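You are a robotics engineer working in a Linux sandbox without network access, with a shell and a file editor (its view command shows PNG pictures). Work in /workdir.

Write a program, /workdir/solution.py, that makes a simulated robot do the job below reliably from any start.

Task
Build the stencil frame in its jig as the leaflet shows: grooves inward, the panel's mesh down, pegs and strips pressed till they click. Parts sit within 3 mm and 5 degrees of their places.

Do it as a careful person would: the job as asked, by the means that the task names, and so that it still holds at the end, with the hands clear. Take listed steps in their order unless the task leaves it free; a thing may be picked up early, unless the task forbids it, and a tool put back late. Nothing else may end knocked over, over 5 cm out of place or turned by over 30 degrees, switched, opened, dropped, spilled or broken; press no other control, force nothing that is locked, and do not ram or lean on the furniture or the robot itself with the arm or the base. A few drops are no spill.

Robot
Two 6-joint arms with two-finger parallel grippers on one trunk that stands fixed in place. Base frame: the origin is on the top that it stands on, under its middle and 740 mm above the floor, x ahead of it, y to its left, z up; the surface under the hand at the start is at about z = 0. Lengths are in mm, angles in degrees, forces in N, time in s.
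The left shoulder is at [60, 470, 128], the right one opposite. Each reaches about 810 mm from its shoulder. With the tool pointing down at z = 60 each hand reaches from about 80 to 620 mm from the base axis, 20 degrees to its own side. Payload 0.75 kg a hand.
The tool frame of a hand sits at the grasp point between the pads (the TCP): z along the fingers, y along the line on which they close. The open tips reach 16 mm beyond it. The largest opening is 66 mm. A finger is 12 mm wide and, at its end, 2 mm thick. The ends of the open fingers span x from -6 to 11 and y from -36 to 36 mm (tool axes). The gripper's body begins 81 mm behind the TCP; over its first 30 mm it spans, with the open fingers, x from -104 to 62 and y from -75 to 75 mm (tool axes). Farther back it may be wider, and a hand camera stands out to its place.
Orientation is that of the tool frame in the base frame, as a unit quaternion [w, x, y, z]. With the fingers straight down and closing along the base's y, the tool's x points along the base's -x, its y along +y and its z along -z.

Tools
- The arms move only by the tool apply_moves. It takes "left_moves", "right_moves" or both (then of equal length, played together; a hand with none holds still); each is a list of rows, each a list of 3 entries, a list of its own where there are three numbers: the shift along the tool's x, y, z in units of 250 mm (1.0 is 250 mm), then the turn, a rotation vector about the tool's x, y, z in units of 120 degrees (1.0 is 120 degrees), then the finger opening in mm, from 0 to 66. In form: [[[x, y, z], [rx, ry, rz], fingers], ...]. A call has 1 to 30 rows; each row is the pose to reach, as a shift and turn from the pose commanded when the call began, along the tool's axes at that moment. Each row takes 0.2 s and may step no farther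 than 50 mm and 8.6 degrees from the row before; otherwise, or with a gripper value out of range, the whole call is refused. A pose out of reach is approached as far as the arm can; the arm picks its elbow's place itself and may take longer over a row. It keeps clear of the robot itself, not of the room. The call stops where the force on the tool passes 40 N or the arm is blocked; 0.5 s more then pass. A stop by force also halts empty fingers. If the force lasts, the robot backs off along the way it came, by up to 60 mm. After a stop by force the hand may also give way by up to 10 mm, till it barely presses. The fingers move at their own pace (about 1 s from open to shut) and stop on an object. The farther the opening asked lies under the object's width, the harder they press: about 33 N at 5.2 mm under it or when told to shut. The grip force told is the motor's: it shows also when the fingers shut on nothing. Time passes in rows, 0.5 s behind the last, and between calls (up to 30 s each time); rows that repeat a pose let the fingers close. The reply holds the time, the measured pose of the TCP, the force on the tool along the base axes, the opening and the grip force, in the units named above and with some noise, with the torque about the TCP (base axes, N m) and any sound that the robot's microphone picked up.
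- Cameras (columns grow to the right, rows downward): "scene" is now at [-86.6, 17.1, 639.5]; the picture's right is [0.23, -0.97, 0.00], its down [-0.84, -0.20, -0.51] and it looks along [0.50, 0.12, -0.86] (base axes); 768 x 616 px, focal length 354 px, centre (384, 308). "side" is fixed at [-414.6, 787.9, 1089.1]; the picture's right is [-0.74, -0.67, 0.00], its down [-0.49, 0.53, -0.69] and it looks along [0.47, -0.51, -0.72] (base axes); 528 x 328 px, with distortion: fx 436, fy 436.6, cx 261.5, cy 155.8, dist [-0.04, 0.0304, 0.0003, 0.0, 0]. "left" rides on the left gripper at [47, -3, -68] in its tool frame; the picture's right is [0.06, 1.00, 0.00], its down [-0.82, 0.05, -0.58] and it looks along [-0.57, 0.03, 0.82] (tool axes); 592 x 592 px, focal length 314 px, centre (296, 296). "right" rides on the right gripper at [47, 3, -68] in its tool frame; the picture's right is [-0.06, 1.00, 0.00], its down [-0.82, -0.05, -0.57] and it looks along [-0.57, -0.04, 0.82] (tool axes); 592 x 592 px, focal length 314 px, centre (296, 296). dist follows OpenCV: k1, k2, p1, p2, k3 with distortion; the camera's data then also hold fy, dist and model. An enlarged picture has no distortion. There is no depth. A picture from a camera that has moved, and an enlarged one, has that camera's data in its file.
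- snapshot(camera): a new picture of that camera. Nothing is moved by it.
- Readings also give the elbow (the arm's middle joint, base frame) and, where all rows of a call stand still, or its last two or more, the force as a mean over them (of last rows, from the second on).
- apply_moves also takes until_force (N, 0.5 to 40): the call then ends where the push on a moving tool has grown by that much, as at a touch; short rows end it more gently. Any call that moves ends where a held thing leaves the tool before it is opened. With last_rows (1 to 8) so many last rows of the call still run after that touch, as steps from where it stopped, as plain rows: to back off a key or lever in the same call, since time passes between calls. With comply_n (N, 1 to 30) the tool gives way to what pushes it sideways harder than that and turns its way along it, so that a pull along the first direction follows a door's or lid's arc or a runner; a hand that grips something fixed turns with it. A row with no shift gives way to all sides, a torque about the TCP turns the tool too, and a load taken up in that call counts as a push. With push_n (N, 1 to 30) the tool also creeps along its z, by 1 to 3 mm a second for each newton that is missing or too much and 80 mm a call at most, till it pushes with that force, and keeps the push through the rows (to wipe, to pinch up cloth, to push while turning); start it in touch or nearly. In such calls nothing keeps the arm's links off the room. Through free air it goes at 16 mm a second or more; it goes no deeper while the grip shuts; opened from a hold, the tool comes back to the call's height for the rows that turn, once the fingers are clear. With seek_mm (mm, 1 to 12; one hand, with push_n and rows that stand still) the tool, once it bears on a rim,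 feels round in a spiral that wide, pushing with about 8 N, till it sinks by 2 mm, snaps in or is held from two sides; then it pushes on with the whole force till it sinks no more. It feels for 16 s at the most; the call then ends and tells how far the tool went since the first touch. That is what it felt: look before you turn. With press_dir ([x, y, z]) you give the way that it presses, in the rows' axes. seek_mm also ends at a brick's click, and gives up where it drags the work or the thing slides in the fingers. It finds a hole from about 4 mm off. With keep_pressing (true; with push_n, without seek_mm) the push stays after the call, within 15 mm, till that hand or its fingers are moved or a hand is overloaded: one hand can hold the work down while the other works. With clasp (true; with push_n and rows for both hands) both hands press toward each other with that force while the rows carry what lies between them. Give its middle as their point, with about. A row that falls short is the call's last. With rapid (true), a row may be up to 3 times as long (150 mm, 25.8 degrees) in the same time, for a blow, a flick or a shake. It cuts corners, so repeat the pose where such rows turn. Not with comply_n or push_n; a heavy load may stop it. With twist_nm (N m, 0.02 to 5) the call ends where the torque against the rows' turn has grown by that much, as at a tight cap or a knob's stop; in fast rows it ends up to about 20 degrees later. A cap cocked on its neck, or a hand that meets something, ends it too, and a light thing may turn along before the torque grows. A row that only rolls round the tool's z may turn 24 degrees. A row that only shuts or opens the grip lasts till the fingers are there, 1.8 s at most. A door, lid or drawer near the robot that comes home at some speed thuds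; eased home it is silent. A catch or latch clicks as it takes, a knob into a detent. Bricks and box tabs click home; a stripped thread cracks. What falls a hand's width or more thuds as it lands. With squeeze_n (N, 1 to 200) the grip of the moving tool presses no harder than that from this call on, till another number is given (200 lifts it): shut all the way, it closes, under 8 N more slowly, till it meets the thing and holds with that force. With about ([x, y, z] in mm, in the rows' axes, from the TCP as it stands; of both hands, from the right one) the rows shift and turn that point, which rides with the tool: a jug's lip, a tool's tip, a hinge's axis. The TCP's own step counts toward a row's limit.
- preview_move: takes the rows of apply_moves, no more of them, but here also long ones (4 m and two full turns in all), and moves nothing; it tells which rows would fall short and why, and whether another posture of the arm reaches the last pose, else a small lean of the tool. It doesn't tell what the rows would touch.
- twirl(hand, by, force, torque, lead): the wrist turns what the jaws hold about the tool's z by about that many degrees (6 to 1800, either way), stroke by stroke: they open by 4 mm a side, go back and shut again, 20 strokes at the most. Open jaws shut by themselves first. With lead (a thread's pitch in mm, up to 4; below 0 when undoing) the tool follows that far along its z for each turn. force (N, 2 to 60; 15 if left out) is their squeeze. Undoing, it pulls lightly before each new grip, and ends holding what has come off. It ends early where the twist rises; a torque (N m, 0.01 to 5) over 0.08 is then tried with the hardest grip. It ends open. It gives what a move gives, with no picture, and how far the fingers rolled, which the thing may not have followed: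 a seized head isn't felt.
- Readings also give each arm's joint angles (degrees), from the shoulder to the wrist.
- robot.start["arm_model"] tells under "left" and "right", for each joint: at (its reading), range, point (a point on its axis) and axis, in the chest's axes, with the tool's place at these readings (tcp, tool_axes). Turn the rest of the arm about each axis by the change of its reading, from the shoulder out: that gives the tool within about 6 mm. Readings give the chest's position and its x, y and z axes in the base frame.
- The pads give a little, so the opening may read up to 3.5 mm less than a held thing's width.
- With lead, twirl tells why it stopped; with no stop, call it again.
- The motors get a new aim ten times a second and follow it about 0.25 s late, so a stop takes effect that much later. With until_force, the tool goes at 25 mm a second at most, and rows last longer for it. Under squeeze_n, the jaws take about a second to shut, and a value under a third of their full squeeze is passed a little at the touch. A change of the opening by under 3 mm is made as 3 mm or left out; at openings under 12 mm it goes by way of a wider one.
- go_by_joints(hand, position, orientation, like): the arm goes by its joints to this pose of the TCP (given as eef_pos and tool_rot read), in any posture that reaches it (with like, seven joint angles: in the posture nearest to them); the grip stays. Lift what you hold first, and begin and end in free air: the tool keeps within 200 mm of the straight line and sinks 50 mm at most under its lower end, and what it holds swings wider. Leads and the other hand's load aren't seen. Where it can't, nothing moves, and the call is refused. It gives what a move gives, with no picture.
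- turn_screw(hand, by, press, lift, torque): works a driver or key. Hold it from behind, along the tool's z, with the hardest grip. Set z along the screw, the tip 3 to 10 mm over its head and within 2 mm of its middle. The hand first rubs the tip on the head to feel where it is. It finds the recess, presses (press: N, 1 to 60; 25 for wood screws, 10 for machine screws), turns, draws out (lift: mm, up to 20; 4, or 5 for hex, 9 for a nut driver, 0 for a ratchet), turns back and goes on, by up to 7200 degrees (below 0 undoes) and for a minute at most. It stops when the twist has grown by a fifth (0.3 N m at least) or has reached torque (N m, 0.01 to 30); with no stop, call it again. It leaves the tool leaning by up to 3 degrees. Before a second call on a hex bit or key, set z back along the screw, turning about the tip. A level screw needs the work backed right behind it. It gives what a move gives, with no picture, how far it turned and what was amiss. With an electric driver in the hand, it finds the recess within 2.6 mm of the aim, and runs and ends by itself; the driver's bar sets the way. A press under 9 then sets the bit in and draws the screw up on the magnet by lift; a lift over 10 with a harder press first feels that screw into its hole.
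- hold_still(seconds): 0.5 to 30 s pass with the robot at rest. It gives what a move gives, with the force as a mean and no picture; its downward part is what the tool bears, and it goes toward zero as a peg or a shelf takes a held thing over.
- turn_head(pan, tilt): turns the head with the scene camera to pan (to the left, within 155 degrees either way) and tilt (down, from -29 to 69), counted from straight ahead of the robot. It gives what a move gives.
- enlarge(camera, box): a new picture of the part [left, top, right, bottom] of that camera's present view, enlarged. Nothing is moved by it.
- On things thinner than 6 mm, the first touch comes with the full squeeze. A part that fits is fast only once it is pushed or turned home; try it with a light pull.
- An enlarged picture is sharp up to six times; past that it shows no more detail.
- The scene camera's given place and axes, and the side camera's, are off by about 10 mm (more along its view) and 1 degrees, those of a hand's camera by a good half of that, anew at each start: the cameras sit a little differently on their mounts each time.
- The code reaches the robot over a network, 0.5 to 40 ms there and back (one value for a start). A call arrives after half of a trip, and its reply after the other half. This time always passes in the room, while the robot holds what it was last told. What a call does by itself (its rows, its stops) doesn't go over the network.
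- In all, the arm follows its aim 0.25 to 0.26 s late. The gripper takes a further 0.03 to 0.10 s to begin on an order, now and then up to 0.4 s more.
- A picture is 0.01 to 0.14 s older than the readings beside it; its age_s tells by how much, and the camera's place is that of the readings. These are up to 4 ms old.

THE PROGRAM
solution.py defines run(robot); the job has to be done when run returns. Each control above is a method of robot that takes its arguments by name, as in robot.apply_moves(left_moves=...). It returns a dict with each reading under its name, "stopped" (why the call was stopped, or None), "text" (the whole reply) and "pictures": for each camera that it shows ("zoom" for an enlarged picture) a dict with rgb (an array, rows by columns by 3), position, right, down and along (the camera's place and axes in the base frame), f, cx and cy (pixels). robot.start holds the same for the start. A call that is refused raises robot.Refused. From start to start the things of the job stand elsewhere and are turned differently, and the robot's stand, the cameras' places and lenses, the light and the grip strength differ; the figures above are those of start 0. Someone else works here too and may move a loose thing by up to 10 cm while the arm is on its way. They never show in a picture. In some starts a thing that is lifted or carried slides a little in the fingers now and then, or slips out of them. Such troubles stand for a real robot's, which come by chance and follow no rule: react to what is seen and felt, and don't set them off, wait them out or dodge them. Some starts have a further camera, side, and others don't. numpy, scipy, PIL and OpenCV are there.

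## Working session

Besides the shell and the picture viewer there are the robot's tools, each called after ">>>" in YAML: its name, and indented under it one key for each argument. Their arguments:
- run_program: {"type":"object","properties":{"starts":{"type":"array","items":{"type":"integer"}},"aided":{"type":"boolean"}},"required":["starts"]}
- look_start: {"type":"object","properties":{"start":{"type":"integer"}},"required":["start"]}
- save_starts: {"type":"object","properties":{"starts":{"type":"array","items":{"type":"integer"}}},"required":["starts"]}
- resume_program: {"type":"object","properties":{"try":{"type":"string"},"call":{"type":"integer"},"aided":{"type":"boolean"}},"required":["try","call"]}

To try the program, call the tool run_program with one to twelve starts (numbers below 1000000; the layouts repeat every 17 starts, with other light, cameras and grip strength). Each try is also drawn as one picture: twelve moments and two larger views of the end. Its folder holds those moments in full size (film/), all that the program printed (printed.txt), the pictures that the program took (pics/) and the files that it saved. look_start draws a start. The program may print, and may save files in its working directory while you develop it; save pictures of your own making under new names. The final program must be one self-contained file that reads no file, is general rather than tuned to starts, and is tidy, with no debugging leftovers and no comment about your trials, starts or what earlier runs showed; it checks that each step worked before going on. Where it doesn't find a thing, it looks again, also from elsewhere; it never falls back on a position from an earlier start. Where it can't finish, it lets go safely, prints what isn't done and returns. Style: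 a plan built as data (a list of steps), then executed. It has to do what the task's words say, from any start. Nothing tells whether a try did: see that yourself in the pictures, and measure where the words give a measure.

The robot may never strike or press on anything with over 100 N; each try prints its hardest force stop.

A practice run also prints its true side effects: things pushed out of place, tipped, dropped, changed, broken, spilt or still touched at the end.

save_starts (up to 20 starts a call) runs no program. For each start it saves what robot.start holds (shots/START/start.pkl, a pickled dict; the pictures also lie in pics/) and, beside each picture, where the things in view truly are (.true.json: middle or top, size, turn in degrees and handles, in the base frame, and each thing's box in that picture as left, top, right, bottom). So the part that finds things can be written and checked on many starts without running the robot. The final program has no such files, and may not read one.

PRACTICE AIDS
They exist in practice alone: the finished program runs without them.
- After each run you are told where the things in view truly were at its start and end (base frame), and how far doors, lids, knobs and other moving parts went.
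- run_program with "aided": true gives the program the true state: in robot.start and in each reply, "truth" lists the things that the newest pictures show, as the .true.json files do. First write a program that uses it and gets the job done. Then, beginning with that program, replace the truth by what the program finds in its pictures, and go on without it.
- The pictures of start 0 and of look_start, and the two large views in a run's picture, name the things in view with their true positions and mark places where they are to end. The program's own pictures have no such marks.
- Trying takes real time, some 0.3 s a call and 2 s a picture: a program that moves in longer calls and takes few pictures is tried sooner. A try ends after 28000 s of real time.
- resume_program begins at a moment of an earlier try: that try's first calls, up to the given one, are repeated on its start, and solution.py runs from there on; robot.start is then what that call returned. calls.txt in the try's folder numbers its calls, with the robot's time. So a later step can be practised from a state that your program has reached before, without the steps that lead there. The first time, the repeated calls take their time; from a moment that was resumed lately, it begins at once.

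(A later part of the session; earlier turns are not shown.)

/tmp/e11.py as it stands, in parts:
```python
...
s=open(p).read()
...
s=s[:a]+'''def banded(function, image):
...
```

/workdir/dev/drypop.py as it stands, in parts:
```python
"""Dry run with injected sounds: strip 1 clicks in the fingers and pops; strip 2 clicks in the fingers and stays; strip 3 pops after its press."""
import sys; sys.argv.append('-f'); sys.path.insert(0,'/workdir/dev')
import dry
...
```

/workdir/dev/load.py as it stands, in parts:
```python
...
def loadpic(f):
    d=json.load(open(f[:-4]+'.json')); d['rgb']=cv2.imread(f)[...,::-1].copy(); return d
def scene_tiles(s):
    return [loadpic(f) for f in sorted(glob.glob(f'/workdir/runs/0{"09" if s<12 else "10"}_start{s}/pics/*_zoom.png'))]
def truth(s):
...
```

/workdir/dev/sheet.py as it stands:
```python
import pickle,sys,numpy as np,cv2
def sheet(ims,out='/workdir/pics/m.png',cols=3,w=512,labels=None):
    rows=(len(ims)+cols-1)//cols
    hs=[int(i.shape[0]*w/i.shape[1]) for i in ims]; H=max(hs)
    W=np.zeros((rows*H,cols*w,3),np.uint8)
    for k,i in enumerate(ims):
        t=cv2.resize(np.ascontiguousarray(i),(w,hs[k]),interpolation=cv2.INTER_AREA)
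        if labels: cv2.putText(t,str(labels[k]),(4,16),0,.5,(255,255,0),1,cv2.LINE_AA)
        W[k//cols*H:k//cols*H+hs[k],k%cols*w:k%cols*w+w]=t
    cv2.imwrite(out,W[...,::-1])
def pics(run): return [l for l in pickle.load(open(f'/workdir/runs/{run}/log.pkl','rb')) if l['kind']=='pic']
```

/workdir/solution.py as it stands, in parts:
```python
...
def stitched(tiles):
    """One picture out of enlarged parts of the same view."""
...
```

>>> run_program:
  starts: [263,264,265,266,267,268,269,270]

```text
start 263: the program ran to its end; ended at 1263 s after 713 calls; force stops 0; side effects: none; picture: runs/053_start263/film.png
truly, at the start (base frame, mm): long frame bar middle [210.0, 359.0, 19.0], turned -87.0 degrees; short frame bar middle [471.0, -205.0, 19.0], turned 81.0 degrees; long frame bar middle [299.0, 380.0, 19.0], turned -90.0 degrees; short frame bar middle [554.0, -295.0, 16.0], turned 79.0 degrees; stencil panel middle [450.0, 463.0, 19.0], turned 131.0 degrees; corner peg middle [135.0, -126.0, 9.0], turned -47.0 degrees; corner peg middle [243.0, -394.0, 9.0], turned -33.0 degrees; corner peg middle [150.0, -346.0, 8.0], turned 145.0 degrees; corner peg middle [258.0, -278.0, 18.0], turned -148.0 degrees; locking strip middle [295.0, -155.0, 21.0], turned -90.0 degrees; locking strip middle [295.0, -353.0, 18.0], turned 71.0 degrees; locking strip middle [184.0, -312.0, 12.0], turned -93.0 degrees; locking strip middle [182.0, -203.0, 8.0], turned 95.0 degrees; locking strip middle [396.0, -376.0, 14.0], turned 116.0 degrees; locking strip middle [389.0, -275.0, 21.0], turned -90.0 degrees; frame jig middle [370.0, 80.0, 21.0], turned -90.0 degrees
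truly, at the end (base frame, mm): long frame bar middle [452.0, 80.0, 33.0], turned 90.0 degrees; short frame bar middle [369.0, -34.0, 33.0], turned 0.0 degrees; long frame bar middle [286.0, 80.0, 33.0], turned -90.0 degrees; short frame bar middle [369.0, 193.0, 33.0], turned -180.0 degrees; stencil panel middle [370.0, 80.0, 33.0], turned -90.0 degrees; corner peg middle [286.0, -33.0, 41.0], turned -114.0 degrees; corner peg middle [451.0, 193.0, 40.0], turned 81.0 degrees; corner peg middle [452.0, -33.0, 40.0], turned -5.0 degrees; corner peg middle [286.0, 193.0, 40.0], turned 98.0 degrees; locking strip middle [447.0, 35.0, 44.0], turned 90.0 degrees; locking strip middle [291.0, 35.0, 44.0], turned 90.0 degrees; locking strip middle [291.0, 125.0, 44.0], turned 90.0 degrees; locking strip middle [369.0, 188.0, 44.0], turned 0.0 degrees; locking strip middle [447.0, 125.0, 44.0], turned 90.0 degrees; locking strip middle [369.0, -29.0, 44.0], turned -180.0 degrees
seat short bar 2: a short bar is no longer where it was
The frame is built.

start 264: the program ran to its end; ended at 1362 s after 797 calls; force stops 1, the hardest at 40 N; side effects: none; picture: runs/053_start264/film.png
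truly, at the start (base frame, mm): long frame bar middle [235.0, 380.0, 19.0], turned -90.0 degrees; short frame bar middle [448.0, -215.0, 19.0], turned -90.0 degrees; long frame bar middle [299.0, 380.0, 19.0], turned -90.0 degrees; short frame bar middle [554.0, -246.0, 15.0], turned 98.0 degrees; stencil panel middle [445.0, 440.0, 19.0], turned 97.0 degrees; corner peg middle [226.0, -79.0, 18.0], turned -80.0 degrees; corner peg middle [396.0, -94.0, 18.0], turned -117.0 degrees; corner peg middle [328.0, -352.0, 18.0], turned 44.0 degrees; corner peg middle [229.0, -328.0, 18.0], turned -82.0 degrees; locking strip middle [157.0, -145.0, 9.0], turned 72.0 degrees; locking strip middle [142.0, -242.0, 9.0], turned -138.0 degrees; locking strip middle [148.0, -350.0, 9.0], turned 153.0 degrees; locking strip middle [307.0, -201.0, 17.0], turned 7.0 degrees; locking strip middle [399.0, -209.0, 20.0], turned -98.0 degrees; locking strip middle [252.0, -389.0, 8.0], turned -146.0 degrees; frame jig middle [370.0, 80.0, 21.0], turned -90.0 degrees
truly, at the end (base frame, mm): long frame bar middle [452.0, 81.0, 33.0], turned 90.0 degrees; short frame bar middle [369.0, -32.0, 33.0], turned 0.0 degrees; long frame bar middle [286.0, 81.0, 33.0], turned -90.0 degrees; short frame bar middle [368.0, 195.0, 33.0], turned 180.0 degrees; stencil panel middle [369.0, 80.0, 33.0], turned -90.0 degrees; corner peg middle [286.0, -32.0, 41.0], turned -160.0 degrees; corner peg middle [451.0, 194.0, 40.0], turned 102.0 degrees; corner peg middle [452.0, -32.0, 40.0], turned -115.0 degrees; corner peg middle [286.0, 194.0, 40.0], turned 97.0 degrees; locking strip middle [291.0, 36.0, 44.0], turned -90.0 degrees; locking strip middle [369.0, -27.0, 44.0], turned 180.0 degrees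; locking strip middle [447.0, 36.0, 44.0], turned 91.0 degrees; locking strip middle [368.0, 190.0, 44.0], turned 0.0 degrees; locking strip middle [291.0, 126.0, 44.0], turned -90.0 degrees; locking strip middle [446.0, 126.0, 44.0], turned 90.0 degrees
The frame is built.

start 265: the program ran to its end; ended at 1227 s after 717 calls; force stops 0; side effects: none; picture: runs/053_start265/film.png
truly, at the start (base frame, mm): long frame bar middle [235.0, 380.0, 19.0], turned -90.0 degrees; short frame bar middle [448.0, -215.0, 19.0], turned -90.0 degrees; long frame bar middle [299.0, 380.0, 19.0], turned -90.0 degrees; short frame bar middle [609.0, -255.0, 10.0], turned -78.0 degrees; stencil panel middle [457.0, 463.0, 19.0], turned 96.0 degrees; corner peg middle [183.0, -71.0, 8.0], turned -153.0 degrees; corner peg middle [309.0, -323.0, 18.0], turned -96.0 degrees; corner peg middle [246.0, -376.0, 8.0], turned 126.0 degrees; corner peg middle [275.0, -235.0, 18.0], turned 128.0 degrees; locking strip middle [174.0, -120.0, 9.0], turned -159.0 degrees; locking strip middle [154.0, -213.0, 9.0], turned 134.0 degrees; locking strip middle [342.0, -155.0, 21.0], turned -90.0 degrees; locking strip middle [180.0, -355.0, 9.0], turned -43.0 degrees; locking strip middle [389.0, -155.0, 21.0], turned -90.0 degrees; locking strip middle [499.0, -320.0, 18.0], turned 76.0 degrees; frame jig middle [370.0, 80.0, 21.0], turned -90.0 degrees
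truly, at the end (base frame, mm): long frame bar middle [454.0, 80.0, 33.0], turned 90.0 degrees; short frame bar middle [369.0, -32.0, 33.0], turned -1.0 degrees; long frame bar middle [288.0, 81.0, 33.0], turned -91.0 degrees; short frame bar middle [372.0, 194.0, 33.0], turned 180.0 degrees; stencil panel middle [371.0, 80.0, 33.0], turned -91.0 degrees; corner peg middle [453.0, -33.0, 40.0], turned -44.0 degrees; corner peg middle [287.0, -32.0, 40.0], turned -139.0 degrees; corner peg middle [454.0, 193.0, 41.0], turned 99.0 degrees; corner peg middle [289.0, 194.0, 40.0], turned 81.0 degrees; locking strip middle [369.0, -27.0, 44.0], turned 179.0 degrees; locking strip middle [292.0, 36.0, 44.0], turned -90.0 degrees; locking strip middle [449.0, 125.0, 44.0], turned -90.0 degrees; locking strip middle [372.0, 189.0, 44.0], turned 179.0 degrees; locking strip middle [448.0, 35.0, 44.0], turned 90.0 degrees; locking strip middle [293.0, 126.0, 44.0], turned -91.0 degrees
seat long bar 1: a long bar is no longer where it was
The frame is built.

start 266: the program ran to its end; ended at 1356 s after 801 calls; force stops 0; side effects: none; picture: runs/053_start266/film.png
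truly, at the start (base frame, mm): long frame bar middle [222.0, 404.0, 19.0], turned -90.0 degrees; short frame bar middle [448.0, -215.0, 19.0], turned -90.0 degrees; long frame bar middle [299.0, 380.0, 19.0], turned -90.0 degrees; short frame bar middle [510.0, -215.0, 19.0], turned -90.0 degrees; stencil panel middle [490.0, 461.0, 19.0], turned 152.0 degrees; corner peg middle [175.0, -105.0, 9.0], turned -3.0 degrees; corner peg middle [190.0, -340.0, 9.0], turned 105.0 degrees; corner peg middle [178.0, -282.0, 9.0], turned 173.0 degrees; corner peg middle [226.0, -381.0, 8.0], turned -46.0 degrees; locking strip middle [149.0, -114.0, 9.0], turned -58.0 degrees; locking strip middle [341.0, -216.0, 18.0], turned -180.0 degrees; locking strip middle [315.0, -103.0, 17.0], turned 8.0 degrees; locking strip middle [289.0, -389.0, 9.0], turned 146.0 degrees; locking strip middle [580.0, -182.0, 9.0], turned 126.0 degrees; locking strip middle [396.0, -347.0, 18.0], turned 89.0 degrees; frame jig middle [370.0, 80.0, 21.0], turned -90.0 degrees
truly, at the end (base frame, mm): long frame bar middle [453.0, 79.0, 33.0], turned 90.0 degrees; short frame bar middle [370.0, 193.0, 33.0], turned 180.0 degrees; long frame bar middle [287.0, 80.0, 33.0], turned -90.0 degrees; short frame bar middle [370.0, -34.0, 33.0], turned 0.0 degrees; stencil panel middle [370.0, 79.0, 33.0], turned 90.0 degrees; corner peg middle [287.0, 193.0, 41.0], turned -145.0 degrees; corner peg middle [453.0, -34.0, 41.0], turned -92.0 degrees; corner peg middle [452.0, 192.0, 40.0], turned -98.0 degrees; corner peg middle [287.0, -33.0, 41.0], turned -145.0 degrees; locking strip middle [370.0, -29.0, 44.0], turned 180.0 degrees; locking strip middle [448.0, 34.0, 44.0], turned -90.0 degrees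; locking strip middle [447.0, 124.0, 44.0], turned -90.0 degrees; locking strip middle [292.0, 125.0, 44.0], turned 90.0 degrees; locking strip middle [370.0, 188.0, 44.0], turned 180.0 degrees; locking strip middle [292.0, 35.0, 44.0], turned -90.0 degrees
seat peg 2: a bar seems to have been pushed out of its place
The frame is built.

start 267: the program ran to its end; ended at 1394 s after 838 calls; force stops 0; side effects: none; picture: runs/053_start267/film.png
truly, at the start (base frame, mm): long frame bar middle [229.0, 452.0, 19.0], turned 100.0 degrees; short frame bar middle [448.0, -215.0, 19.0], turned -90.0 degrees; long frame bar middle [299.0, 380.0, 19.0], turned -90.0 degrees; short frame bar middle [510.0, -215.0, 19.0], turned -90.0 degrees; stencil panel middle [409.0, 460.0, 19.0], turned -89.0 degrees; corner peg middle [184.0, -104.0, 15.0], turned -175.0 degrees; corner peg middle [554.0, -225.0, 9.0], turned 110.0 degrees; corner peg middle [170.0, -348.0, 8.0], turned -9.0 degrees; corner peg middle [346.0, -215.0, 18.0], turned -6.0 degrees; locking strip middle [295.0, -155.0, 21.0], turned -90.0 degrees; locking strip middle [223.0, -390.0, 8.0], turned -47.0 degrees; locking strip middle [365.0, -118.0, 18.0], turned 91.0 degrees; locking strip middle [165.0, -250.0, 9.0], turned -165.0 degrees; locking strip middle [313.0, -380.0, 8.0], turned 12.0 degrees; locking strip middle [578.0, -172.0, 9.0], turned -177.0 degrees; frame jig middle [370.0, 80.0, 21.0], turned -90.0 degrees
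truly, at the end (base frame, mm): long frame bar middle [452.0, 80.0, 33.0], turned 90.0 degrees; short frame bar middle [370.0, -33.0, 33.0], turned 0.0 degrees; long frame bar middle [286.0, 79.0, 33.0], turned -90.0 degrees; short frame bar middle [369.0, 193.0, 33.0], turned -180.0 degrees; stencil panel middle [368.0, 80.0, 33.0], turned 90.0 degrees; corner peg middle [452.0, 193.0, 40.0], turned 179.0 degrees; corner peg middle [286.0, 192.0, 40.0], turned 93.0 degrees; corner peg middle [287.0, -34.0, 41.0], turned -174.0 degrees; corner peg middle [453.0, -33.0, 40.0], turned -81.0 degrees; locking strip middle [291.0, 34.0, 44.0], turned -90.0 degrees; locking strip middle [447.0, 125.0, 44.0], turned -90.0 degrees; locking strip middle [291.0, 124.0, 44.0], turned -90.0 degrees; locking strip middle [370.0, -28.0, 44.0], turned 0.0 degrees; locking strip middle [369.0, 188.0, 44.0], turned 0.0 degrees; locking strip middle [447.0, 35.0, 44.0], turned -90.0 degrees
seat strip 3: the strip has slipped in the fingers
passing a strip: something is in the way of the fingers
The frame is built.

start 268: the program ran to its end; ended at 1196 s after 681 calls; force stops 0; side effects: none; picture: runs/053_start268/film.png
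truly, at the start (base frame, mm): long frame bar middle [235.0, 480.0, 19.0], turned -90.0 degrees; short frame bar middle [448.0, -115.0, 19.0], turned -90.0 degrees; long frame bar middle [299.0, 480.0, 19.0], turned -90.0 degrees; short frame bar middle [510.0, -115.0, 19.0], turned -90.0 degrees; stencil panel middle [539.0, 493.0, 19.0], turned 168.0 degrees; corner peg middle [150.0, -11.0, 9.0], turned 45.0 degrees; corner peg middle [188.0, -97.0, 9.0], turned -176.0 degrees; corner peg middle [394.0, -282.0, 8.0], turned -125.0 degrees; corner peg middle [570.0, -133.0, 15.0], turned -20.0 degrees; locking strip middle [295.0, -55.0, 21.0], turned -90.0 degrees; locking strip middle [138.0, -156.0, 9.0], turned 44.0 degrees; locking strip middle [194.0, -174.0, 8.0], turned 96.0 degrees; locking strip middle [157.0, -250.0, 9.0], turned -177.0 degrees; locking strip middle [321.0, -286.0, 8.0], turned 151.0 degrees; locking strip middle [389.0, -175.0, 21.0], turned -90.0 degrees; frame jig middle [370.0, 180.0, 21.0], turned -90.0 degrees
truly, at the end (base frame, mm): long frame bar middle [286.0, 179.0, 33.0], turned -90.0 degrees; short frame bar middle [369.0, 66.0, 33.0], turned 0.0 degrees; long frame bar middle [453.0, 179.0, 33.0], turned 90.0 degrees; short frame bar middle [370.0, 292.0, 33.0], turned 180.0 degrees; stencil panel middle [371.0, 179.0, 33.0], turned 90.0 degrees; corner peg middle [286.0, 66.0, 41.0], turned 93.0 degrees; corner peg middle [287.0, 292.0, 40.0], turned 97.0 degrees; corner peg middle [453.0, 66.0, 40.0], turned -169.0 degrees; corner peg middle [453.0, 292.0, 40.0], turned 18.0 degrees; locking strip middle [291.0, 134.0, 44.0], turned -90.0 degrees; locking strip middle [448.0, 224.0, 44.0], turned -90.0 degrees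; locking strip middle [292.0, 224.0, 44.0], turned 90.0 degrees; locking strip middle [369.0, 71.0, 44.0], turned -180.0 degrees; locking strip middle [370.0, 287.0, 44.0], turned 180.0 degrees; locking strip middle [448.0, 134.0, 44.0], turned -90.0 degrees
seat short bar 2: a short bar is no longer where it was
The frame is built.

start 269: the program ran to its end; ended at 1324 s after 805 calls; force stops 0; side effects: none; picture: runs/053_start269/film.png
truly, at the start (base frame, mm): long frame bar middle [117.0, 273.0, 10.0], turned 73.0 degrees; short frame bar middle [455.0, -294.0, 19.0], turned -93.0 degrees; long frame bar middle [299.0, 280.0, 19.0], turned -90.0 degrees; short frame bar middle [577.0, -346.0, 15.0], turned 52.0 degrees; stencil panel middle [460.0, 367.0, 19.0], turned 111.0 degrees; corner peg middle [169.0, -246.0, 9.0], turned -115.0 degrees; corner peg middle [388.0, -463.0, 12.0], turned -179.0 degrees; corner peg middle [192.0, -437.0, 15.0], turned -33.0 degrees; corner peg middle [277.0, -431.0, 18.0], turned 119.0 degrees; locking strip middle [264.0, -231.0, 18.0], turned -83.0 degrees; locking strip middle [142.0, -337.0, 9.0], turned 71.0 degrees; locking strip middle [288.0, -323.0, 17.0], turned -148.0 degrees; locking strip middle [255.0, -491.0, 9.0], turned 109.0 degrees; locking strip middle [389.0, -255.0, 21.0], turned -90.0 degrees; locking strip middle [389.0, -375.0, 21.0], turned -90.0 degrees
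truly, at the end (base frame, mm): long frame bar middle [454.0, -20.0, 33.0], turned 90.0 degrees; short frame bar middle [370.0, -133.0, 33.0], turned 0.0 degrees; long frame bar middle [288.0, -20.0, 33.0], turned -90.0 degrees; short frame bar middle [371.0, 93.0, 33.0], turned 180.0 degrees; stencil panel middle [371.0, -20.0, 33.0], turned -90.0 degrees; corner peg middle [453.0, 93.0, 41.0], turned -104.0 degrees; corner peg middle [287.0, -133.0, 40.0], turned -64.0 degrees; corner peg middle [454.0, -133.0, 40.0], turned -106.0 degrees; corner peg middle [288.0, 93.0, 40.0], turned 79.0 degrees; locking strip middle [371.0, 88.0, 44.0], turned 180.0 degrees; locking strip middle [293.0, 25.0, 44.0], turned -90.0 degrees; locking strip middle [449.0, 25.0, 44.0], turned -90.0 degrees; locking strip middle [449.0, -65.0, 44.0], turned -90.0 degrees; locking strip middle [293.0, -65.0, 44.0], turned -91.0 degrees; locking strip middle [370.0, -128.0, 44.0], turned 0.0 degrees
The frame is built.

start 270: the program ran to its end; ended at 1229 s after 731 calls; force stops 0; side effects: none; picture: runs/053_start270/film.png
truly, at the start (base frame, mm): long frame bar middle [174.0, 241.0, 16.0], turned -71.0 degrees; short frame bar middle [448.0, -415.0, 19.0], turned -90.0 degrees; long frame bar middle [299.0, 180.0, 19.0], turned -90.0 degrees; short frame bar middle [510.0, -415.0, 19.0], turned -90.0 degrees; stencil panel middle [487.0, 229.0, 19.0], turned 47.0 degrees; corner peg middle [142.0, -291.0, 9.0], turned 134.0 degrees; corner peg middle [551.0, -399.0, 9.0], turned 4.0 degrees; corner peg middle [374.0, -415.0, 18.0], turned -86.0 degrees; corner peg middle [267.0, -523.0, 18.0], turned -178.0 degrees; locking strip middle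 [295.0, -355.0, 21.0], turned -90.0 degrees; locking strip middle [373.0, -558.0, 18.0], turned -155.0 degrees; locking strip middle [576.0, -459.0, 9.0], turned -2.0 degrees; locking strip middle [249.0, -595.0, 8.0], turned -78.0 degrees; locking strip middle [376.0, -320.0, 20.0], turned 62.0 degrees; locking strip middle [369.0, -475.0, 17.0], turned 87.0 degrees; frame parts board middle [370.0, -120.0, 12.0], turned -90.0 degrees
truly, at the end (base frame, mm): long frame bar middle [452.0, -120.0, 33.0], turned 90.0 degrees; short frame bar middle [369.0, -7.0, 33.0], turned -180.0 degrees; long frame bar middle [286.0, -121.0, 33.0], turned -90.0 degrees; short frame bar middle [369.0, -234.0, 33.0], turned 0.0 degrees; stencil panel middle [370.0, -120.0, 33.0], turned 90.0 degrees; corner peg middle [287.0, -234.0, 40.0], turned 151.0 degrees; corner peg middle [453.0, -233.0, 40.0], turned -47.0 degrees; corner peg middle [286.0, -8.0, 40.0], turned -139.0 degrees; corner peg middle [452.0, -7.0, 41.0], turned 25.0 degrees; locking strip middle [447.0, -165.0, 44.0], turned -90.0 degrees; locking strip middle [291.0, -76.0, 44.0], turned -90.0 degrees; locking strip middle [291.0, -166.0, 44.0], turned 90.0 degrees; locking strip middle [447.0, -75.0, 44.0], turned 90.0 degrees; locking strip middle [369.0, -229.0, 44.0], turned 1.0 degrees; locking strip middle [369.0, -12.0, 44.0], turned 0.0 degrees
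seat short bar 2: the short bar has slipped in the fingers
seat peg 2: the fingers missed a peg
seat peg 4: a peg cannot be brought to its place
The frame is built.
```

>>> run_program:
  starts: [271,272,273,274,275,276,277,278]

```text
start 271: the program ran to its end; ended at 1183 s after 678 calls; force stops 0; side effects: none; picture: runs/054_start271/film.png
truly, at the start (base frame, mm): long frame bar middle [141.0, 209.0, 16.0], turned -24.0 degrees; short frame bar middle [448.0, -415.0, 19.0], turned -90.0 degrees; long frame bar middle [299.0, 180.0, 19.0], turned -90.0 degrees; short frame bar middle [516.0, -462.0, 19.0], turned -86.0 degrees; stencil panel middle [468.0, 251.0, 19.0], turned 30.0 degrees; corner peg middle [210.0, -296.0, 18.0], turned -13.0 degrees; corner peg middle [368.0, -472.0, 18.0], turned 175.0 degrees; corner peg middle [187.0, -338.0, 9.0], turned -84.0 degrees; corner peg middle [276.0, -454.0, 18.0], turned 175.0 degrees; locking strip middle [295.0, -355.0, 21.0], turned -90.0 degrees; locking strip middle [308.0, -520.0, 17.0], turned -3.0 degrees; locking strip middle [306.0, -591.0, 8.0], turned 36.0 degrees; locking strip middle [426.0, -558.0, 18.0], turned 152.0 degrees; locking strip middle [357.0, -413.0, 21.0], turned -151.0 degrees; locking strip middle [594.0, -398.0, 9.0], turned 81.0 degrees; frame parts board middle [370.0, -120.0, 12.0], turned -90.0 degrees
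truly, at the end (base frame, mm): long frame bar middle [286.0, -120.0, 33.0], turned -90.0 degrees; short frame bar middle [369.0, -233.0, 33.0], turned 0.0 degrees; long frame bar middle [452.0, -119.0, 33.0], turned 90.0 degrees; short frame bar middle [369.0, -6.0, 33.0], turned -180.0 degrees; stencil panel middle [370.0, -119.0, 33.0], turned 90.0 degrees; corner peg middle [286.0, -7.0, 40.0], turned 81.0 degrees; corner peg middle [286.0, -233.0, 41.0], turned -65.0 degrees; corner peg middle [452.0, -6.0, 41.0], turned -124.0 degrees; corner peg middle [452.0, -232.0, 40.0], turned 86.0 degrees; locking strip middle [447.0, -164.0, 44.0], turned -90.0 degrees; locking strip middle [369.0, -228.0, 44.0], turned 0.0 degrees; locking strip middle [369.0, -11.0, 44.0], turned -180.0 degrees; locking strip middle [291.0, -165.0, 44.0], turned 90.0 degrees; locking strip middle [447.0, -74.0, 44.0], turned 90.0 degrees; locking strip middle [291.0, -75.0, 44.0], turned 90.0 degrees
seat peg 4: a peg cannot be brought to its place
The frame is built.

start 272: the program ran to its end; ended at 1354 s after 768 calls; force stops 0; side effects: none; picture: runs/054_start272/film.png
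truly, at the start (base frame, mm): long frame bar middle [233.0, 467.0, 19.0], turned 97.0 degrees; short frame bar middle [448.0, -215.0, 19.0], turned -90.0 degrees; long frame bar middle [299.0, 380.0, 19.0], turned -90.0 degrees; short frame bar middle [510.0, -215.0, 19.0], turned -90.0 degrees; stencil panel middle [501.0, 436.0, 19.0], turned -39.0 degrees; corner peg middle [153.0, -102.0, 9.0], turned 139.0 degrees; corner peg middle [142.0, -178.0, 9.0], turned -147.0 degrees; corner peg middle [243.0, -349.0, 18.0], turned 122.0 degrees; corner peg middle [295.0, -289.0, 25.0], turned -106.0 degrees; locking strip middle [295.0, -155.0, 21.0], turned -90.0 degrees; locking strip middle [348.0, -357.0, 18.0], turned 144.0 degrees; locking strip middle [342.0, -155.0, 21.0], turned -90.0 degrees; locking strip middle [593.0, -218.0, 9.0], turned -170.0 degrees; locking strip middle [166.0, -326.0, 9.0], turned 2.0 degrees; locking strip middle [389.0, -275.0, 21.0], turned -90.0 degrees; frame jig middle [370.0, 80.0, 21.0], turned -90.0 degrees
truly, at the end (base frame, mm): long frame bar middle [452.0, 80.0, 33.0], turned 90.0 degrees; short frame bar middle [370.0, 194.0, 33.0], turned 180.0 degrees; long frame bar middle [286.0, 81.0, 33.0], turned -90.0 degrees; short frame bar middle [368.0, -33.0, 33.0], turned 0.0 degrees; stencil panel middle [370.0, 81.0, 33.0], turned 90.0 degrees; corner peg middle [287.0, 194.0, 41.0], turned 90.0 degrees; corner peg middle [453.0, 193.0, 40.0], turned 107.0 degrees; corner peg middle [286.0, -32.0, 41.0], turned -147.0 degrees; corner peg middle [451.0, -33.0, 40.0], turned 80.0 degrees; locking strip middle [291.0, 126.0, 44.0], turned 90.0 degrees; locking strip middle [291.0, 36.0, 44.0], turned 90.0 degrees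; locking strip middle [447.0, 35.0, 44.0], turned 90.0 degrees; locking strip middle [370.0, 189.0, 44.0], turned -1.0 degrees; locking strip middle [447.0, 125.0, 44.0], turned -91.0 degrees; locking strip middle [368.0, -28.0, 44.0], turned -1.0 degrees
seat peg 1: the peg has slipped in the fingers
The frame is built.

start 273: the program ran to its end; ended at 1362 s after 790 calls; force stops 0; side effects: none; picture: runs/054_start273/film.png
truly, at the start (base frame, mm): long frame bar middle [239.0, 458.0, 19.0], turned -85.0 degrees; short frame bar middle [448.0, -215.0, 19.0], turned -90.0 degrees; long frame bar middle [299.0, 380.0, 19.0], turned -90.0 degrees; short frame bar middle [581.0, -223.0, 15.0], turned 22.0 degrees; stencil panel middle [518.0, 430.0, 19.0], turned 80.0 degrees; corner peg middle [269.0, -129.0, 18.0], turned -43.0 degrees; corner peg middle [192.0, -283.0, 9.0], turned 162.0 degrees; corner peg middle [363.0, -300.0, 18.0], turned -23.0 degrees; corner peg middle [166.0, -363.0, 9.0], turned -22.0 degrees; locking strip middle [134.0, -151.0, 9.0], turned -11.0 degrees; locking strip middle [295.0, -275.0, 21.0], turned -90.0 degrees; locking strip middle [365.0, -125.0, 18.0], turned -86.0 degrees; locking strip middle [305.0, -390.0, 8.0], turned 124.0 degrees; locking strip middle [392.0, -370.0, 15.0], turned 46.0 degrees; locking strip middle [168.0, -251.0, 9.0], turned -89.0 degrees; frame jig middle [370.0, 80.0, 21.0], turned -90.0 degrees
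truly, at the end (base frame, mm): long frame bar middle [452.0, 80.0, 33.0], turned 90.0 degrees; short frame bar middle [369.0, -33.0, 33.0], turned 0.0 degrees; long frame bar middle [286.0, 80.0, 33.0], turned -90.0 degrees; short frame bar middle [369.0, 193.0, 33.0], turned 180.0 degrees; stencil panel middle [369.0, 80.0, 33.0], turned 90.0 degrees; corner peg middle [286.0, -33.0, 41.0], turned -150.0 degrees; corner peg middle [286.0, 193.0, 41.0], turned -171.0 degrees; corner peg middle [453.0, 193.0, 41.0], turned 98.0 degrees; corner peg middle [452.0, -33.0, 40.0], turned 31.0 degrees; locking strip middle [447.0, 35.0, 44.0], turned -91.0 degrees; locking strip middle [369.0, -28.0, 44.0], turned 180.0 degrees; locking strip middle [291.0, 125.0, 44.0], turned 90.0 degrees; locking strip middle [369.0, 188.0, 44.0], turned 180.0 degrees; locking strip middle [447.0, 125.0, 44.0], turned -90.0 degrees; locking strip middle [291.0, 35.0, 44.0], turned -90.0 degrees
seat long bar 2: the long bar has slipped in the fingers
seat short bar 2: a short bar is no longer where it was
The frame is built.

start 274: the program ran to its end; ended at 1235 s after 702 calls; force stops 0; side effects: none; picture: runs/054_start274/film.png
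truly, at the start (base frame, mm): long frame bar middle [235.0, 380.0, 19.0], turned -90.0 degrees; short frame bar middle [448.0, -215.0, 19.0], turned -90.0 degrees; long frame bar middle [299.0, 380.0, 19.0], turned -90.0 degrees; short frame bar middle [598.0, -252.0, 10.0], turned -123.0 degrees; stencil panel middle [440.0, 380.0, 19.0], turned -90.0 degrees; corner peg middle [210.0, -134.0, 18.0], turned -85.0 degrees; corner peg middle [205.0, -340.0, 18.0], turned 59.0 degrees; corner peg middle [393.0, -101.0, 18.0], turned -49.0 degrees; corner peg middle [262.0, -234.0, 18.0], turned -77.0 degrees; locking strip middle [159.0, -167.0, 9.0], turned -62.0 degrees; locking strip middle [293.0, -391.0, 9.0], turned 7.0 degrees; locking strip middle [342.0, -155.0, 21.0], turned -90.0 degrees; locking strip middle [366.0, -228.0, 17.0], turned 7.0 degrees; locking strip middle [170.0, -252.0, 9.0], turned 130.0 degrees; locking strip middle [432.0, -396.0, 9.0], turned 12.0 degrees; frame jig middle [370.0, 80.0, 21.0], turned -90.0 degrees
truly, at the end (base frame, mm): long frame bar middle [454.0, 79.0, 33.0], turned 90.0 degrees; short frame bar middle [371.0, -34.0, 33.0], turned 0.0 degrees; long frame bar middle [287.0, 80.0, 33.0], turned -90.0 degrees; short frame bar middle [370.0, 193.0, 33.0], turned 180.0 degrees; stencil panel middle [372.0, 80.0, 33.0], turned -90.0 degrees; corner peg middle [287.0, 193.0, 40.0], turned 81.0 degrees; corner peg middle [454.0, -34.0, 40.0], turned -97.0 degrees; corner peg middle [454.0, 192.0, 40.0], turned 100.0 degrees; corner peg middle [288.0, -33.0, 41.0], turned -127.0 degrees; locking strip middle [449.0, 34.0, 44.0], turned -90.0 degrees; locking strip middle [449.0, 124.0, 44.0], turned -90.0 degrees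; locking strip middle [292.0, 125.0, 44.0], turned 90.0 degrees; locking strip middle [370.0, 188.0, 44.0], turned -1.0 degrees; locking strip middle [371.0, -29.0, 44.0], turned -1.0 degrees; locking strip middle [292.0, 35.0, 44.0], turned 90.0 degrees
seat panel 1: the fingers missed a panel
The frame is built.

start 275: the program ran to its end; ended at 1204 s after 685 calls; force stops 0; side effects: none; picture: runs/054_start275/film.png
truly, at the start (base frame, mm): long frame bar middle [136.0, 291.0, 16.0], turned -160.0 degrees; short frame bar middle [448.0, -265.0, 19.0], turned -90.0 degrees; long frame bar middle [299.0, 330.0, 19.0], turned -90.0 degrees; short frame bar middle [510.0, -265.0, 19.0], turned -90.0 degrees; stencil panel middle [476.0, 333.0, 19.0], turned -3.0 degrees; corner peg middle [201.0, -110.0, 12.0], turned -167.0 degrees; corner peg middle [469.0, -398.0, 18.0], turned 150.0 degrees; corner peg middle [271.0, -450.0, 9.0], turned -92.0 degrees; corner peg middle [236.0, -427.0, 15.0], turned -13.0 degrees; locking strip middle [295.0, -205.0, 21.0], turned -90.0 degrees; locking strip middle [340.0, -442.0, 8.0], turned 133.0 degrees; locking strip middle [158.0, -235.0, 9.0], turned 25.0 degrees; locking strip middle [342.0, -325.0, 21.0], turned -90.0 degrees; locking strip middle [576.0, -248.0, 9.0], turned 91.0 degrees; locking strip middle [158.0, -358.0, 9.0], turned 9.0 degrees; frame jig middle [370.0, 30.0, 21.0], turned -90.0 degrees
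truly, at the end (base frame, mm): long frame bar middle [454.0, 30.0, 33.0], turned 90.0 degrees; short frame bar middle [370.0, 143.0, 33.0], turned -180.0 degrees; long frame bar middle [287.0, 30.0, 33.0], turned -90.0 degrees; short frame bar middle [371.0, -84.0, 33.0], turned 0.0 degrees; stencil panel middle [371.0, 29.0, 33.0], turned 90.0 degrees; corner peg middle [287.0, -83.0, 40.0], turned 159.0 degrees; corner peg middle [454.0, 143.0, 40.0], turned 83.0 degrees; corner peg middle [454.0, -83.0, 40.0], turned -106.0 degrees; corner peg middle [287.0, 143.0, 41.0], turned 12.0 degrees; locking strip middle [292.0, -15.0, 44.0], turned 90.0 degrees; locking strip middle [370.0, 138.0, 44.0], turned 180.0 degrees; locking strip middle [449.0, -15.0, 44.0], turned 90.0 degrees; locking strip middle [371.0, -79.0, 44.0], turned -180.0 degrees; locking strip middle [292.0, 75.0, 44.0], turned 89.0 degrees; locking strip middle [449.0, 75.0, 44.0], turned -90.0 degrees
The frame is built.

start 276: the program ran to its end; ended at 1244 s after 736 calls; force stops 0; side effects: none; picture: runs/054_start276/film.png
truly, at the start (base frame, mm): long frame bar middle [230.0, 356.0, 19.0], turned -91.0 degrees; short frame bar middle [448.0, -265.0, 19.0], turned -90.0 degrees; long frame bar middle [299.0, 330.0, 19.0], turned -90.0 degrees; short frame bar middle [585.0, -229.0, 15.0], turned 12.0 degrees; stencil panel middle [495.0, 328.0, 19.0], turned 178.0 degrees; corner peg middle [159.0, -152.0, 9.0], turned -86.0 degrees; corner peg middle [236.0, -427.0, 9.0], turned -11.0 degrees; corner peg middle [195.0, -228.0, 15.0], turned 71.0 degrees; corner peg middle [164.0, -325.0, 15.0], turned -129.0 degrees; locking strip middle [295.0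, -205.0, 21.0], turned -90.0 degrees; locking strip middle [313.0, -385.0, 17.0], turned -95.0 degrees; locking strip middle [523.0, -355.0, 18.0], turned -28.0 degrees; locking strip middle [182.0, -398.0, 9.0], turned 124.0 degrees; locking strip middle [389.0, -205.0, 21.0], turned -90.0 degrees; locking strip middle [313.0, -297.0, 21.0], turned -56.0 degrees; frame jig middle [370.0, 30.0, 21.0], turned -90.0 degrees
truly, at the end (base frame, mm): long frame bar middle [451.0, 30.0, 33.0], turned 90.0 degrees; short frame bar middle [369.0, -83.0, 33.0], turned 0.0 degrees; long frame bar middle [286.0, 30.0, 33.0], turned -90.0 degrees; short frame bar middle [369.0, 143.0, 33.0], turned 180.0 degrees; stencil panel middle [369.0, 30.0, 33.0], turned -90.0 degrees; corner peg middle [451.0, 143.0, 40.0], turned 91.0 degrees; corner peg middle [286.0, -83.0, 40.0], turned -53.0 degrees; corner peg middle [286.0, 143.0, 40.0], turned -70.0 degrees; corner peg middle [451.0, -83.0, 41.0], turned -96.0 degrees; locking strip middle [369.0, -78.0, 44.0], turned 0.0 degrees; locking strip middle [446.0, 75.0, 44.0], turned -90.0 degrees; locking strip middle [291.0, -15.0, 44.0], turned 90.0 degrees; locking strip middle [369.0, 138.0, 44.0], turned 0.0 degrees; locking strip middle [291.0, 75.0, 44.0], turned 90.0 degrees; locking strip middle [446.0, -15.0, 44.0], turned 90.0 degrees
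seat peg 3: a peg is no longer where it was
The frame is built.

start 277: the program ran to its end; ended at 1222 s after 748 calls; force stops 0; side effects: none; picture: runs/054_start277/film.png
truly, at the start (base frame, mm): long frame bar middle [213.0, 467.0, 19.0], turned -88.0 degrees; short frame bar middle [448.0, -115.0, 19.0], turned -90.0 degrees; long frame bar middle [299.0, 480.0, 19.0], turned -90.0 degrees; short frame bar middle [561.0, -187.0, 10.0], turned -90.0 degrees; stencil panel middle [492.0, 511.0, 19.0], turned 161.0 degrees; corner peg middle [164.0, 14.0, 9.0], turned 167.0 degrees; corner peg middle [382.0, -235.0, 18.0], turned -40.0 degrees; corner peg middle [395.0, -115.0, 18.0], turned 83.0 degrees; corner peg middle [160.0, -237.0, 8.0], turned 64.0 degrees; locking strip middle [295.0, -55.0, 21.0], turned -90.0 degrees; locking strip middle [168.0, -102.0, 9.0], turned -31.0 degrees; locking strip middle [342.0, -55.0, 21.0], turned -90.0 degrees; locking strip middle [342.0, -175.0, 21.0], turned -90.0 degrees; locking strip middle [389.0, -55.0, 21.0], turned -90.0 degrees; locking strip middle [281.0, -249.0, 18.0], turned -133.0 degrees; frame jig middle [370.0, 180.0, 21.0], turned -90.0 degrees
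truly, at the end (base frame, mm): long frame bar middle [287.0, 180.0, 33.0], turned -90.0 degrees; short frame bar middle [371.0, 67.0, 33.0], turned 0.0 degrees; long frame bar middle [454.0, 180.0, 33.0], turned 90.0 degrees; short frame bar middle [370.0, 293.0, 33.0], turned 180.0 degrees; stencil panel middle [371.0, 181.0, 33.0], turned 90.0 degrees; corner peg middle [454.0, 293.0, 40.0], turned 96.0 degrees; corner peg middle [288.0, 67.0, 40.0], turned -58.0 degrees; corner peg middle [287.0, 293.0, 41.0], turned 77.0 degrees; corner peg middle [454.0, 67.0, 40.0], turned -81.0 degrees; locking strip middle [370.0, 288.0, 44.0], turned 0.0 degrees; locking strip middle [449.0, 225.0, 44.0], turned 90.0 degrees; locking strip middle [292.0, 225.0, 44.0], turned 90.0 degrees; locking strip middle [293.0, 135.0, 44.0], turned 91.0 degrees; locking strip middle [449.0, 135.0, 44.0], turned -90.0 degrees; locking strip middle [371.0, 72.0, 44.0], turned 0.0 degrees
The frame is built.

start 278: the program ran to its end; ended at 1400 s after 806 calls; force stops 0; side effects: none; picture: runs/054_start278/film.png
truly, at the start (base frame, mm): long frame bar middle [102.0, 177.0, 10.0], turned -99.0 degrees; short frame bar middle [448.0, -415.0, 19.0], turned -90.0 degrees; long frame bar middle [299.0, 245.0, 19.0], turned 102.0 degrees; short frame bar middle [581.0, -426.0, 15.0], turned 140.0 degrees; stencil panel middle [503.0, 212.0, 19.0], turned -90.0 degrees; corner peg middle [144.0, -265.0, 8.0], turned -25.0 degrees; corner peg middle [210.0, -424.0, 18.0], turned 169.0 degrees; corner peg middle [326.0, -306.0, 18.0], turned -51.0 degrees; corner peg middle [194.0, -494.0, 15.0], turned -67.0 degrees; locking strip middle [138.0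, -350.0, 9.0], turned -33.0 degrees; locking strip middle [200.0, -588.0, 9.0], turned -1.0 degrees; locking strip middle [275.0, -495.0, 17.0], turned -78.0 degrees; locking strip middle [275.0, -376.0, 17.0], turned -97.0 degrees; locking strip middle [389.0, -355.0, 21.0], turned -90.0 degrees; locking strip middle [327.0, -529.0, 17.0], turned 93.0 degrees; frame jig middle [370.0, -120.0, 21.0], turned -90.0 degrees
truly, at the end (base frame, mm): long frame bar middle [453.0, -119.0, 33.0], turned 91.0 degrees; short frame bar middle [371.0, -233.0, 33.0], turned 0.0 degrees; long frame bar middle [287.0, -119.0, 33.0], turned -90.0 degrees; short frame bar middle [369.0, -6.0, 33.0], turned -180.0 degrees; stencil panel middle [370.0, -119.0, 33.0], turned -89.0 degrees; corner peg middle [452.0, -6.0, 41.0], turned -84.0 degrees; corner peg middle [454.0, -232.0, 40.0], turned -141.0 degrees; corner peg middle [286.0, -6.0, 40.0], turned -155.0 degrees; corner peg middle [287.0, -232.0, 40.0], turned -170.0 degrees; locking strip middle [447.0, -74.0, 44.0], turned 91.0 degrees; locking strip middle [292.0, -164.0, 44.0], turned 90.0 degrees; locking strip middle [371.0, -228.0, 44.0], turned -180.0 degrees; locking strip middle [369.0, -11.0, 44.0], turned -180.0 degrees; locking strip middle [448.0, -164.0, 44.0], turned 90.0 degrees; locking strip middle [292.0, -74.0, 44.0], turned -90.0 degrees
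seat peg 3: a peg cannot be brought to its place
seat peg 4: a peg cannot be brought to its place
seat strip 4: something is in the way of a strip
The frame is built.
```

```bash
cd /workdir && OMP_NUM_THREADS=1 python3 dev/judge.py 053 054 | head -40
```

```text
053_start263 jig [ 0.01 -0.25 -0.02] board [-0.03  0.   -0.01] in jig mean [ 0.23 -0.95] worst 1.4 | on the table worst 1.6
053_start264 jig [-0.14 -0.09 -0.  ] board [-0.05 -0.1   0.01] in jig mean [-0.72 -1.25] worst 1.5 | on the table worst 1.7
053_start265 jig [-0.08 -0.36 -0.17] board [ 0.08 -0.09  0.01] in jig mean [-0.31  0.65] worst 1.5 | on the table worst 1.7
053_start266 jig [ 0.04 -0.12 -0.01] board [-0.01 -0.03  0.01] in jig mean [0.81 0.23] worst 1.4 | on the table worst 1.5
053_start267 jig [-0.26 -0.37  0.05] board [-0.11 -0.21  0.01] in jig mean [ 0.36 -0.27] worst 1.5 | on the table worst 1.9
053_start268 jig [ 0.1  -0.09 -0.02] board [ 0.03 -0.1   0.02] in jig mean [ 0.94 -0.43] worst 1.1 | on the table worst 1.2
053_start269 jig [-0.02 -0.48  0.01] board [-0.03 -0.07  0.01] in jig mean [0.2  1.09] worst 1.3 | on the table worst 0.8
053_start270 jig [ 0.04 -0.04 -0.01] board [ 0.04  0.02 -0.  ] in jig mean [ 0.51 -0.38] worst 0.9 | on the table worst 1.0
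054_start271 jig [-0.17 -0.23 -0.01] board [-0.04 -0.04 -0.  ] in jig mean [-0.52 -0.58] worst 1.1 | on the table worst 1.4
054_start272 jig [-0.05 -0.43 -0.06] board [-0.08 -0.4  -0.  ] in jig mean [-0.49 -0.59] worst 1.1 | on the table worst 1.6
054_start273 jig [-0.01 -0.22  0.02] board [-0.02 -0.08  0.01] in jig mean [-0.02 -0.51] worst 1.2 | on the table worst 1.4
054_start274 jig [-0.02 -0.19 -0.03] board [0.01 0.   0.  ] in jig mean [0.42 0.84] worst 1.7 | on the table worst 1.5
054_start275 jig [0.04 0.01 0.  ] board [ 0.02  0.03 -0.01] in jig mean [0.33 0.72] worst 1.5 | on the table worst 1.5
054_start276 jig [ 0.09 -0.11 -0.02] board [ 0.03 -0.07  0.01] in jig mean [ 0.05 -1.34] worst 1.6 | on the table worst 1.8
054_start277 jig [ 0.01 -0.05  0.  ] board [ 0.1   0.17 -0.03] in jig mean [0.18 0.92] worst 1.8 | on the table worst 1.7
054_start278 jig [-0.21 -0.06 -0.03] board [-0.07 -0.03  0.01] in jig mean [-0.52 -0.16] worst 0.9 | on the table worst 1.1
```

```bash
cd /workdir && cmp solution.py /tmp/final_053.py && cmp solution.py runs/054_start278/solution.py && echo same; grep -n -i "say(\|dbg\|truth\|open(\|pickle\|imwrite\|start [0-9]\|trial\|earlier run\|TODO" solution.py | head; sed -n 1,30p solution.py; grep -n "slipped" solution.py; python3 - <<'EOF'
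import glob,os,cv2,numpy as np,sys
sys.path.insert(0,'/workdir/dev')
from load import *
import load; load.say=lambda *a:None
ims=[]
for d in sorted(glob.glob('/workdir/runs/05[34]_*')):
    fs=sorted(glob.glob(d+'/pics/*_zoom.png'),key=lambda f:int(os.path.basename(f).split('_')[0]))
    ns=[int(os.path.basename(f).split('_')[0]) for f in fs]; k=next(i for i in range(1,30) if ns[i]!=ns[0]+i)
    im=np.asarray(stitched([loadpic(f) for f in fs[-k:]])['rgb']).astype(np.uint8)
    f=im.astype(int); m=((f[...,0]-f[...,1]>40)&(f[...,2]>f[...,1])).astype(np.uint8)
    m=cv2.morphologyEx(m,cv2.MORPH_CLOSE,np.ones((15,15))); n,l,s,c=cv2.connectedComponentsWithStats(m); x,y=c[1+s[1:,4].argmax()]
    t=cv2.resize(cv2.getRectSubPix(im,(560,400),(x,y)),(350,250))[...,::-1].copy(); cv2.putText(t,d[-3:],(4,18),0,.6,(0,255,255),2); ims.append(t)
cv2.imwrite('/tmp/ends.png',np.vstack([np.hstack(ims[i:i+4]) for i in range(0,16,4)]))
EOF
```

```text
same
1500:def into_the_open(hand, room, bodies, rng):
1857:                way_out = into_the_open(hand, self.room(), self.beside(hand), self.rng)
import collections
import contextlib
import functools
import itertools
import math

import cv2
import numpy as np
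from scipy.optimize import linprog
from scipy.spatial import ConvexHull
from scipy.spatial.transform import Rotation


# ---------------------------------------------------------------- poses

norm = np.linalg.norm
UP = np.array([0., 0., 1.])
ORIGIN = np.eye(4)
DOWN = np.diag([-1., 1., -1.])


def turn(vec):
    """Rotation matrix of a rotation vector in degrees."""
    return cv2.Rodrigues(np.radians(np.asarray(vec, float)))[0]


def turn_vec(rot):
    """Rotation vector, in degrees, of a rotation matrix."""
    return Rotation.from_matrix(rot).as_rotvec(degrees=True)

882:                raise Trouble(f'the {self.held.kind} has slipped in the fingers')
```

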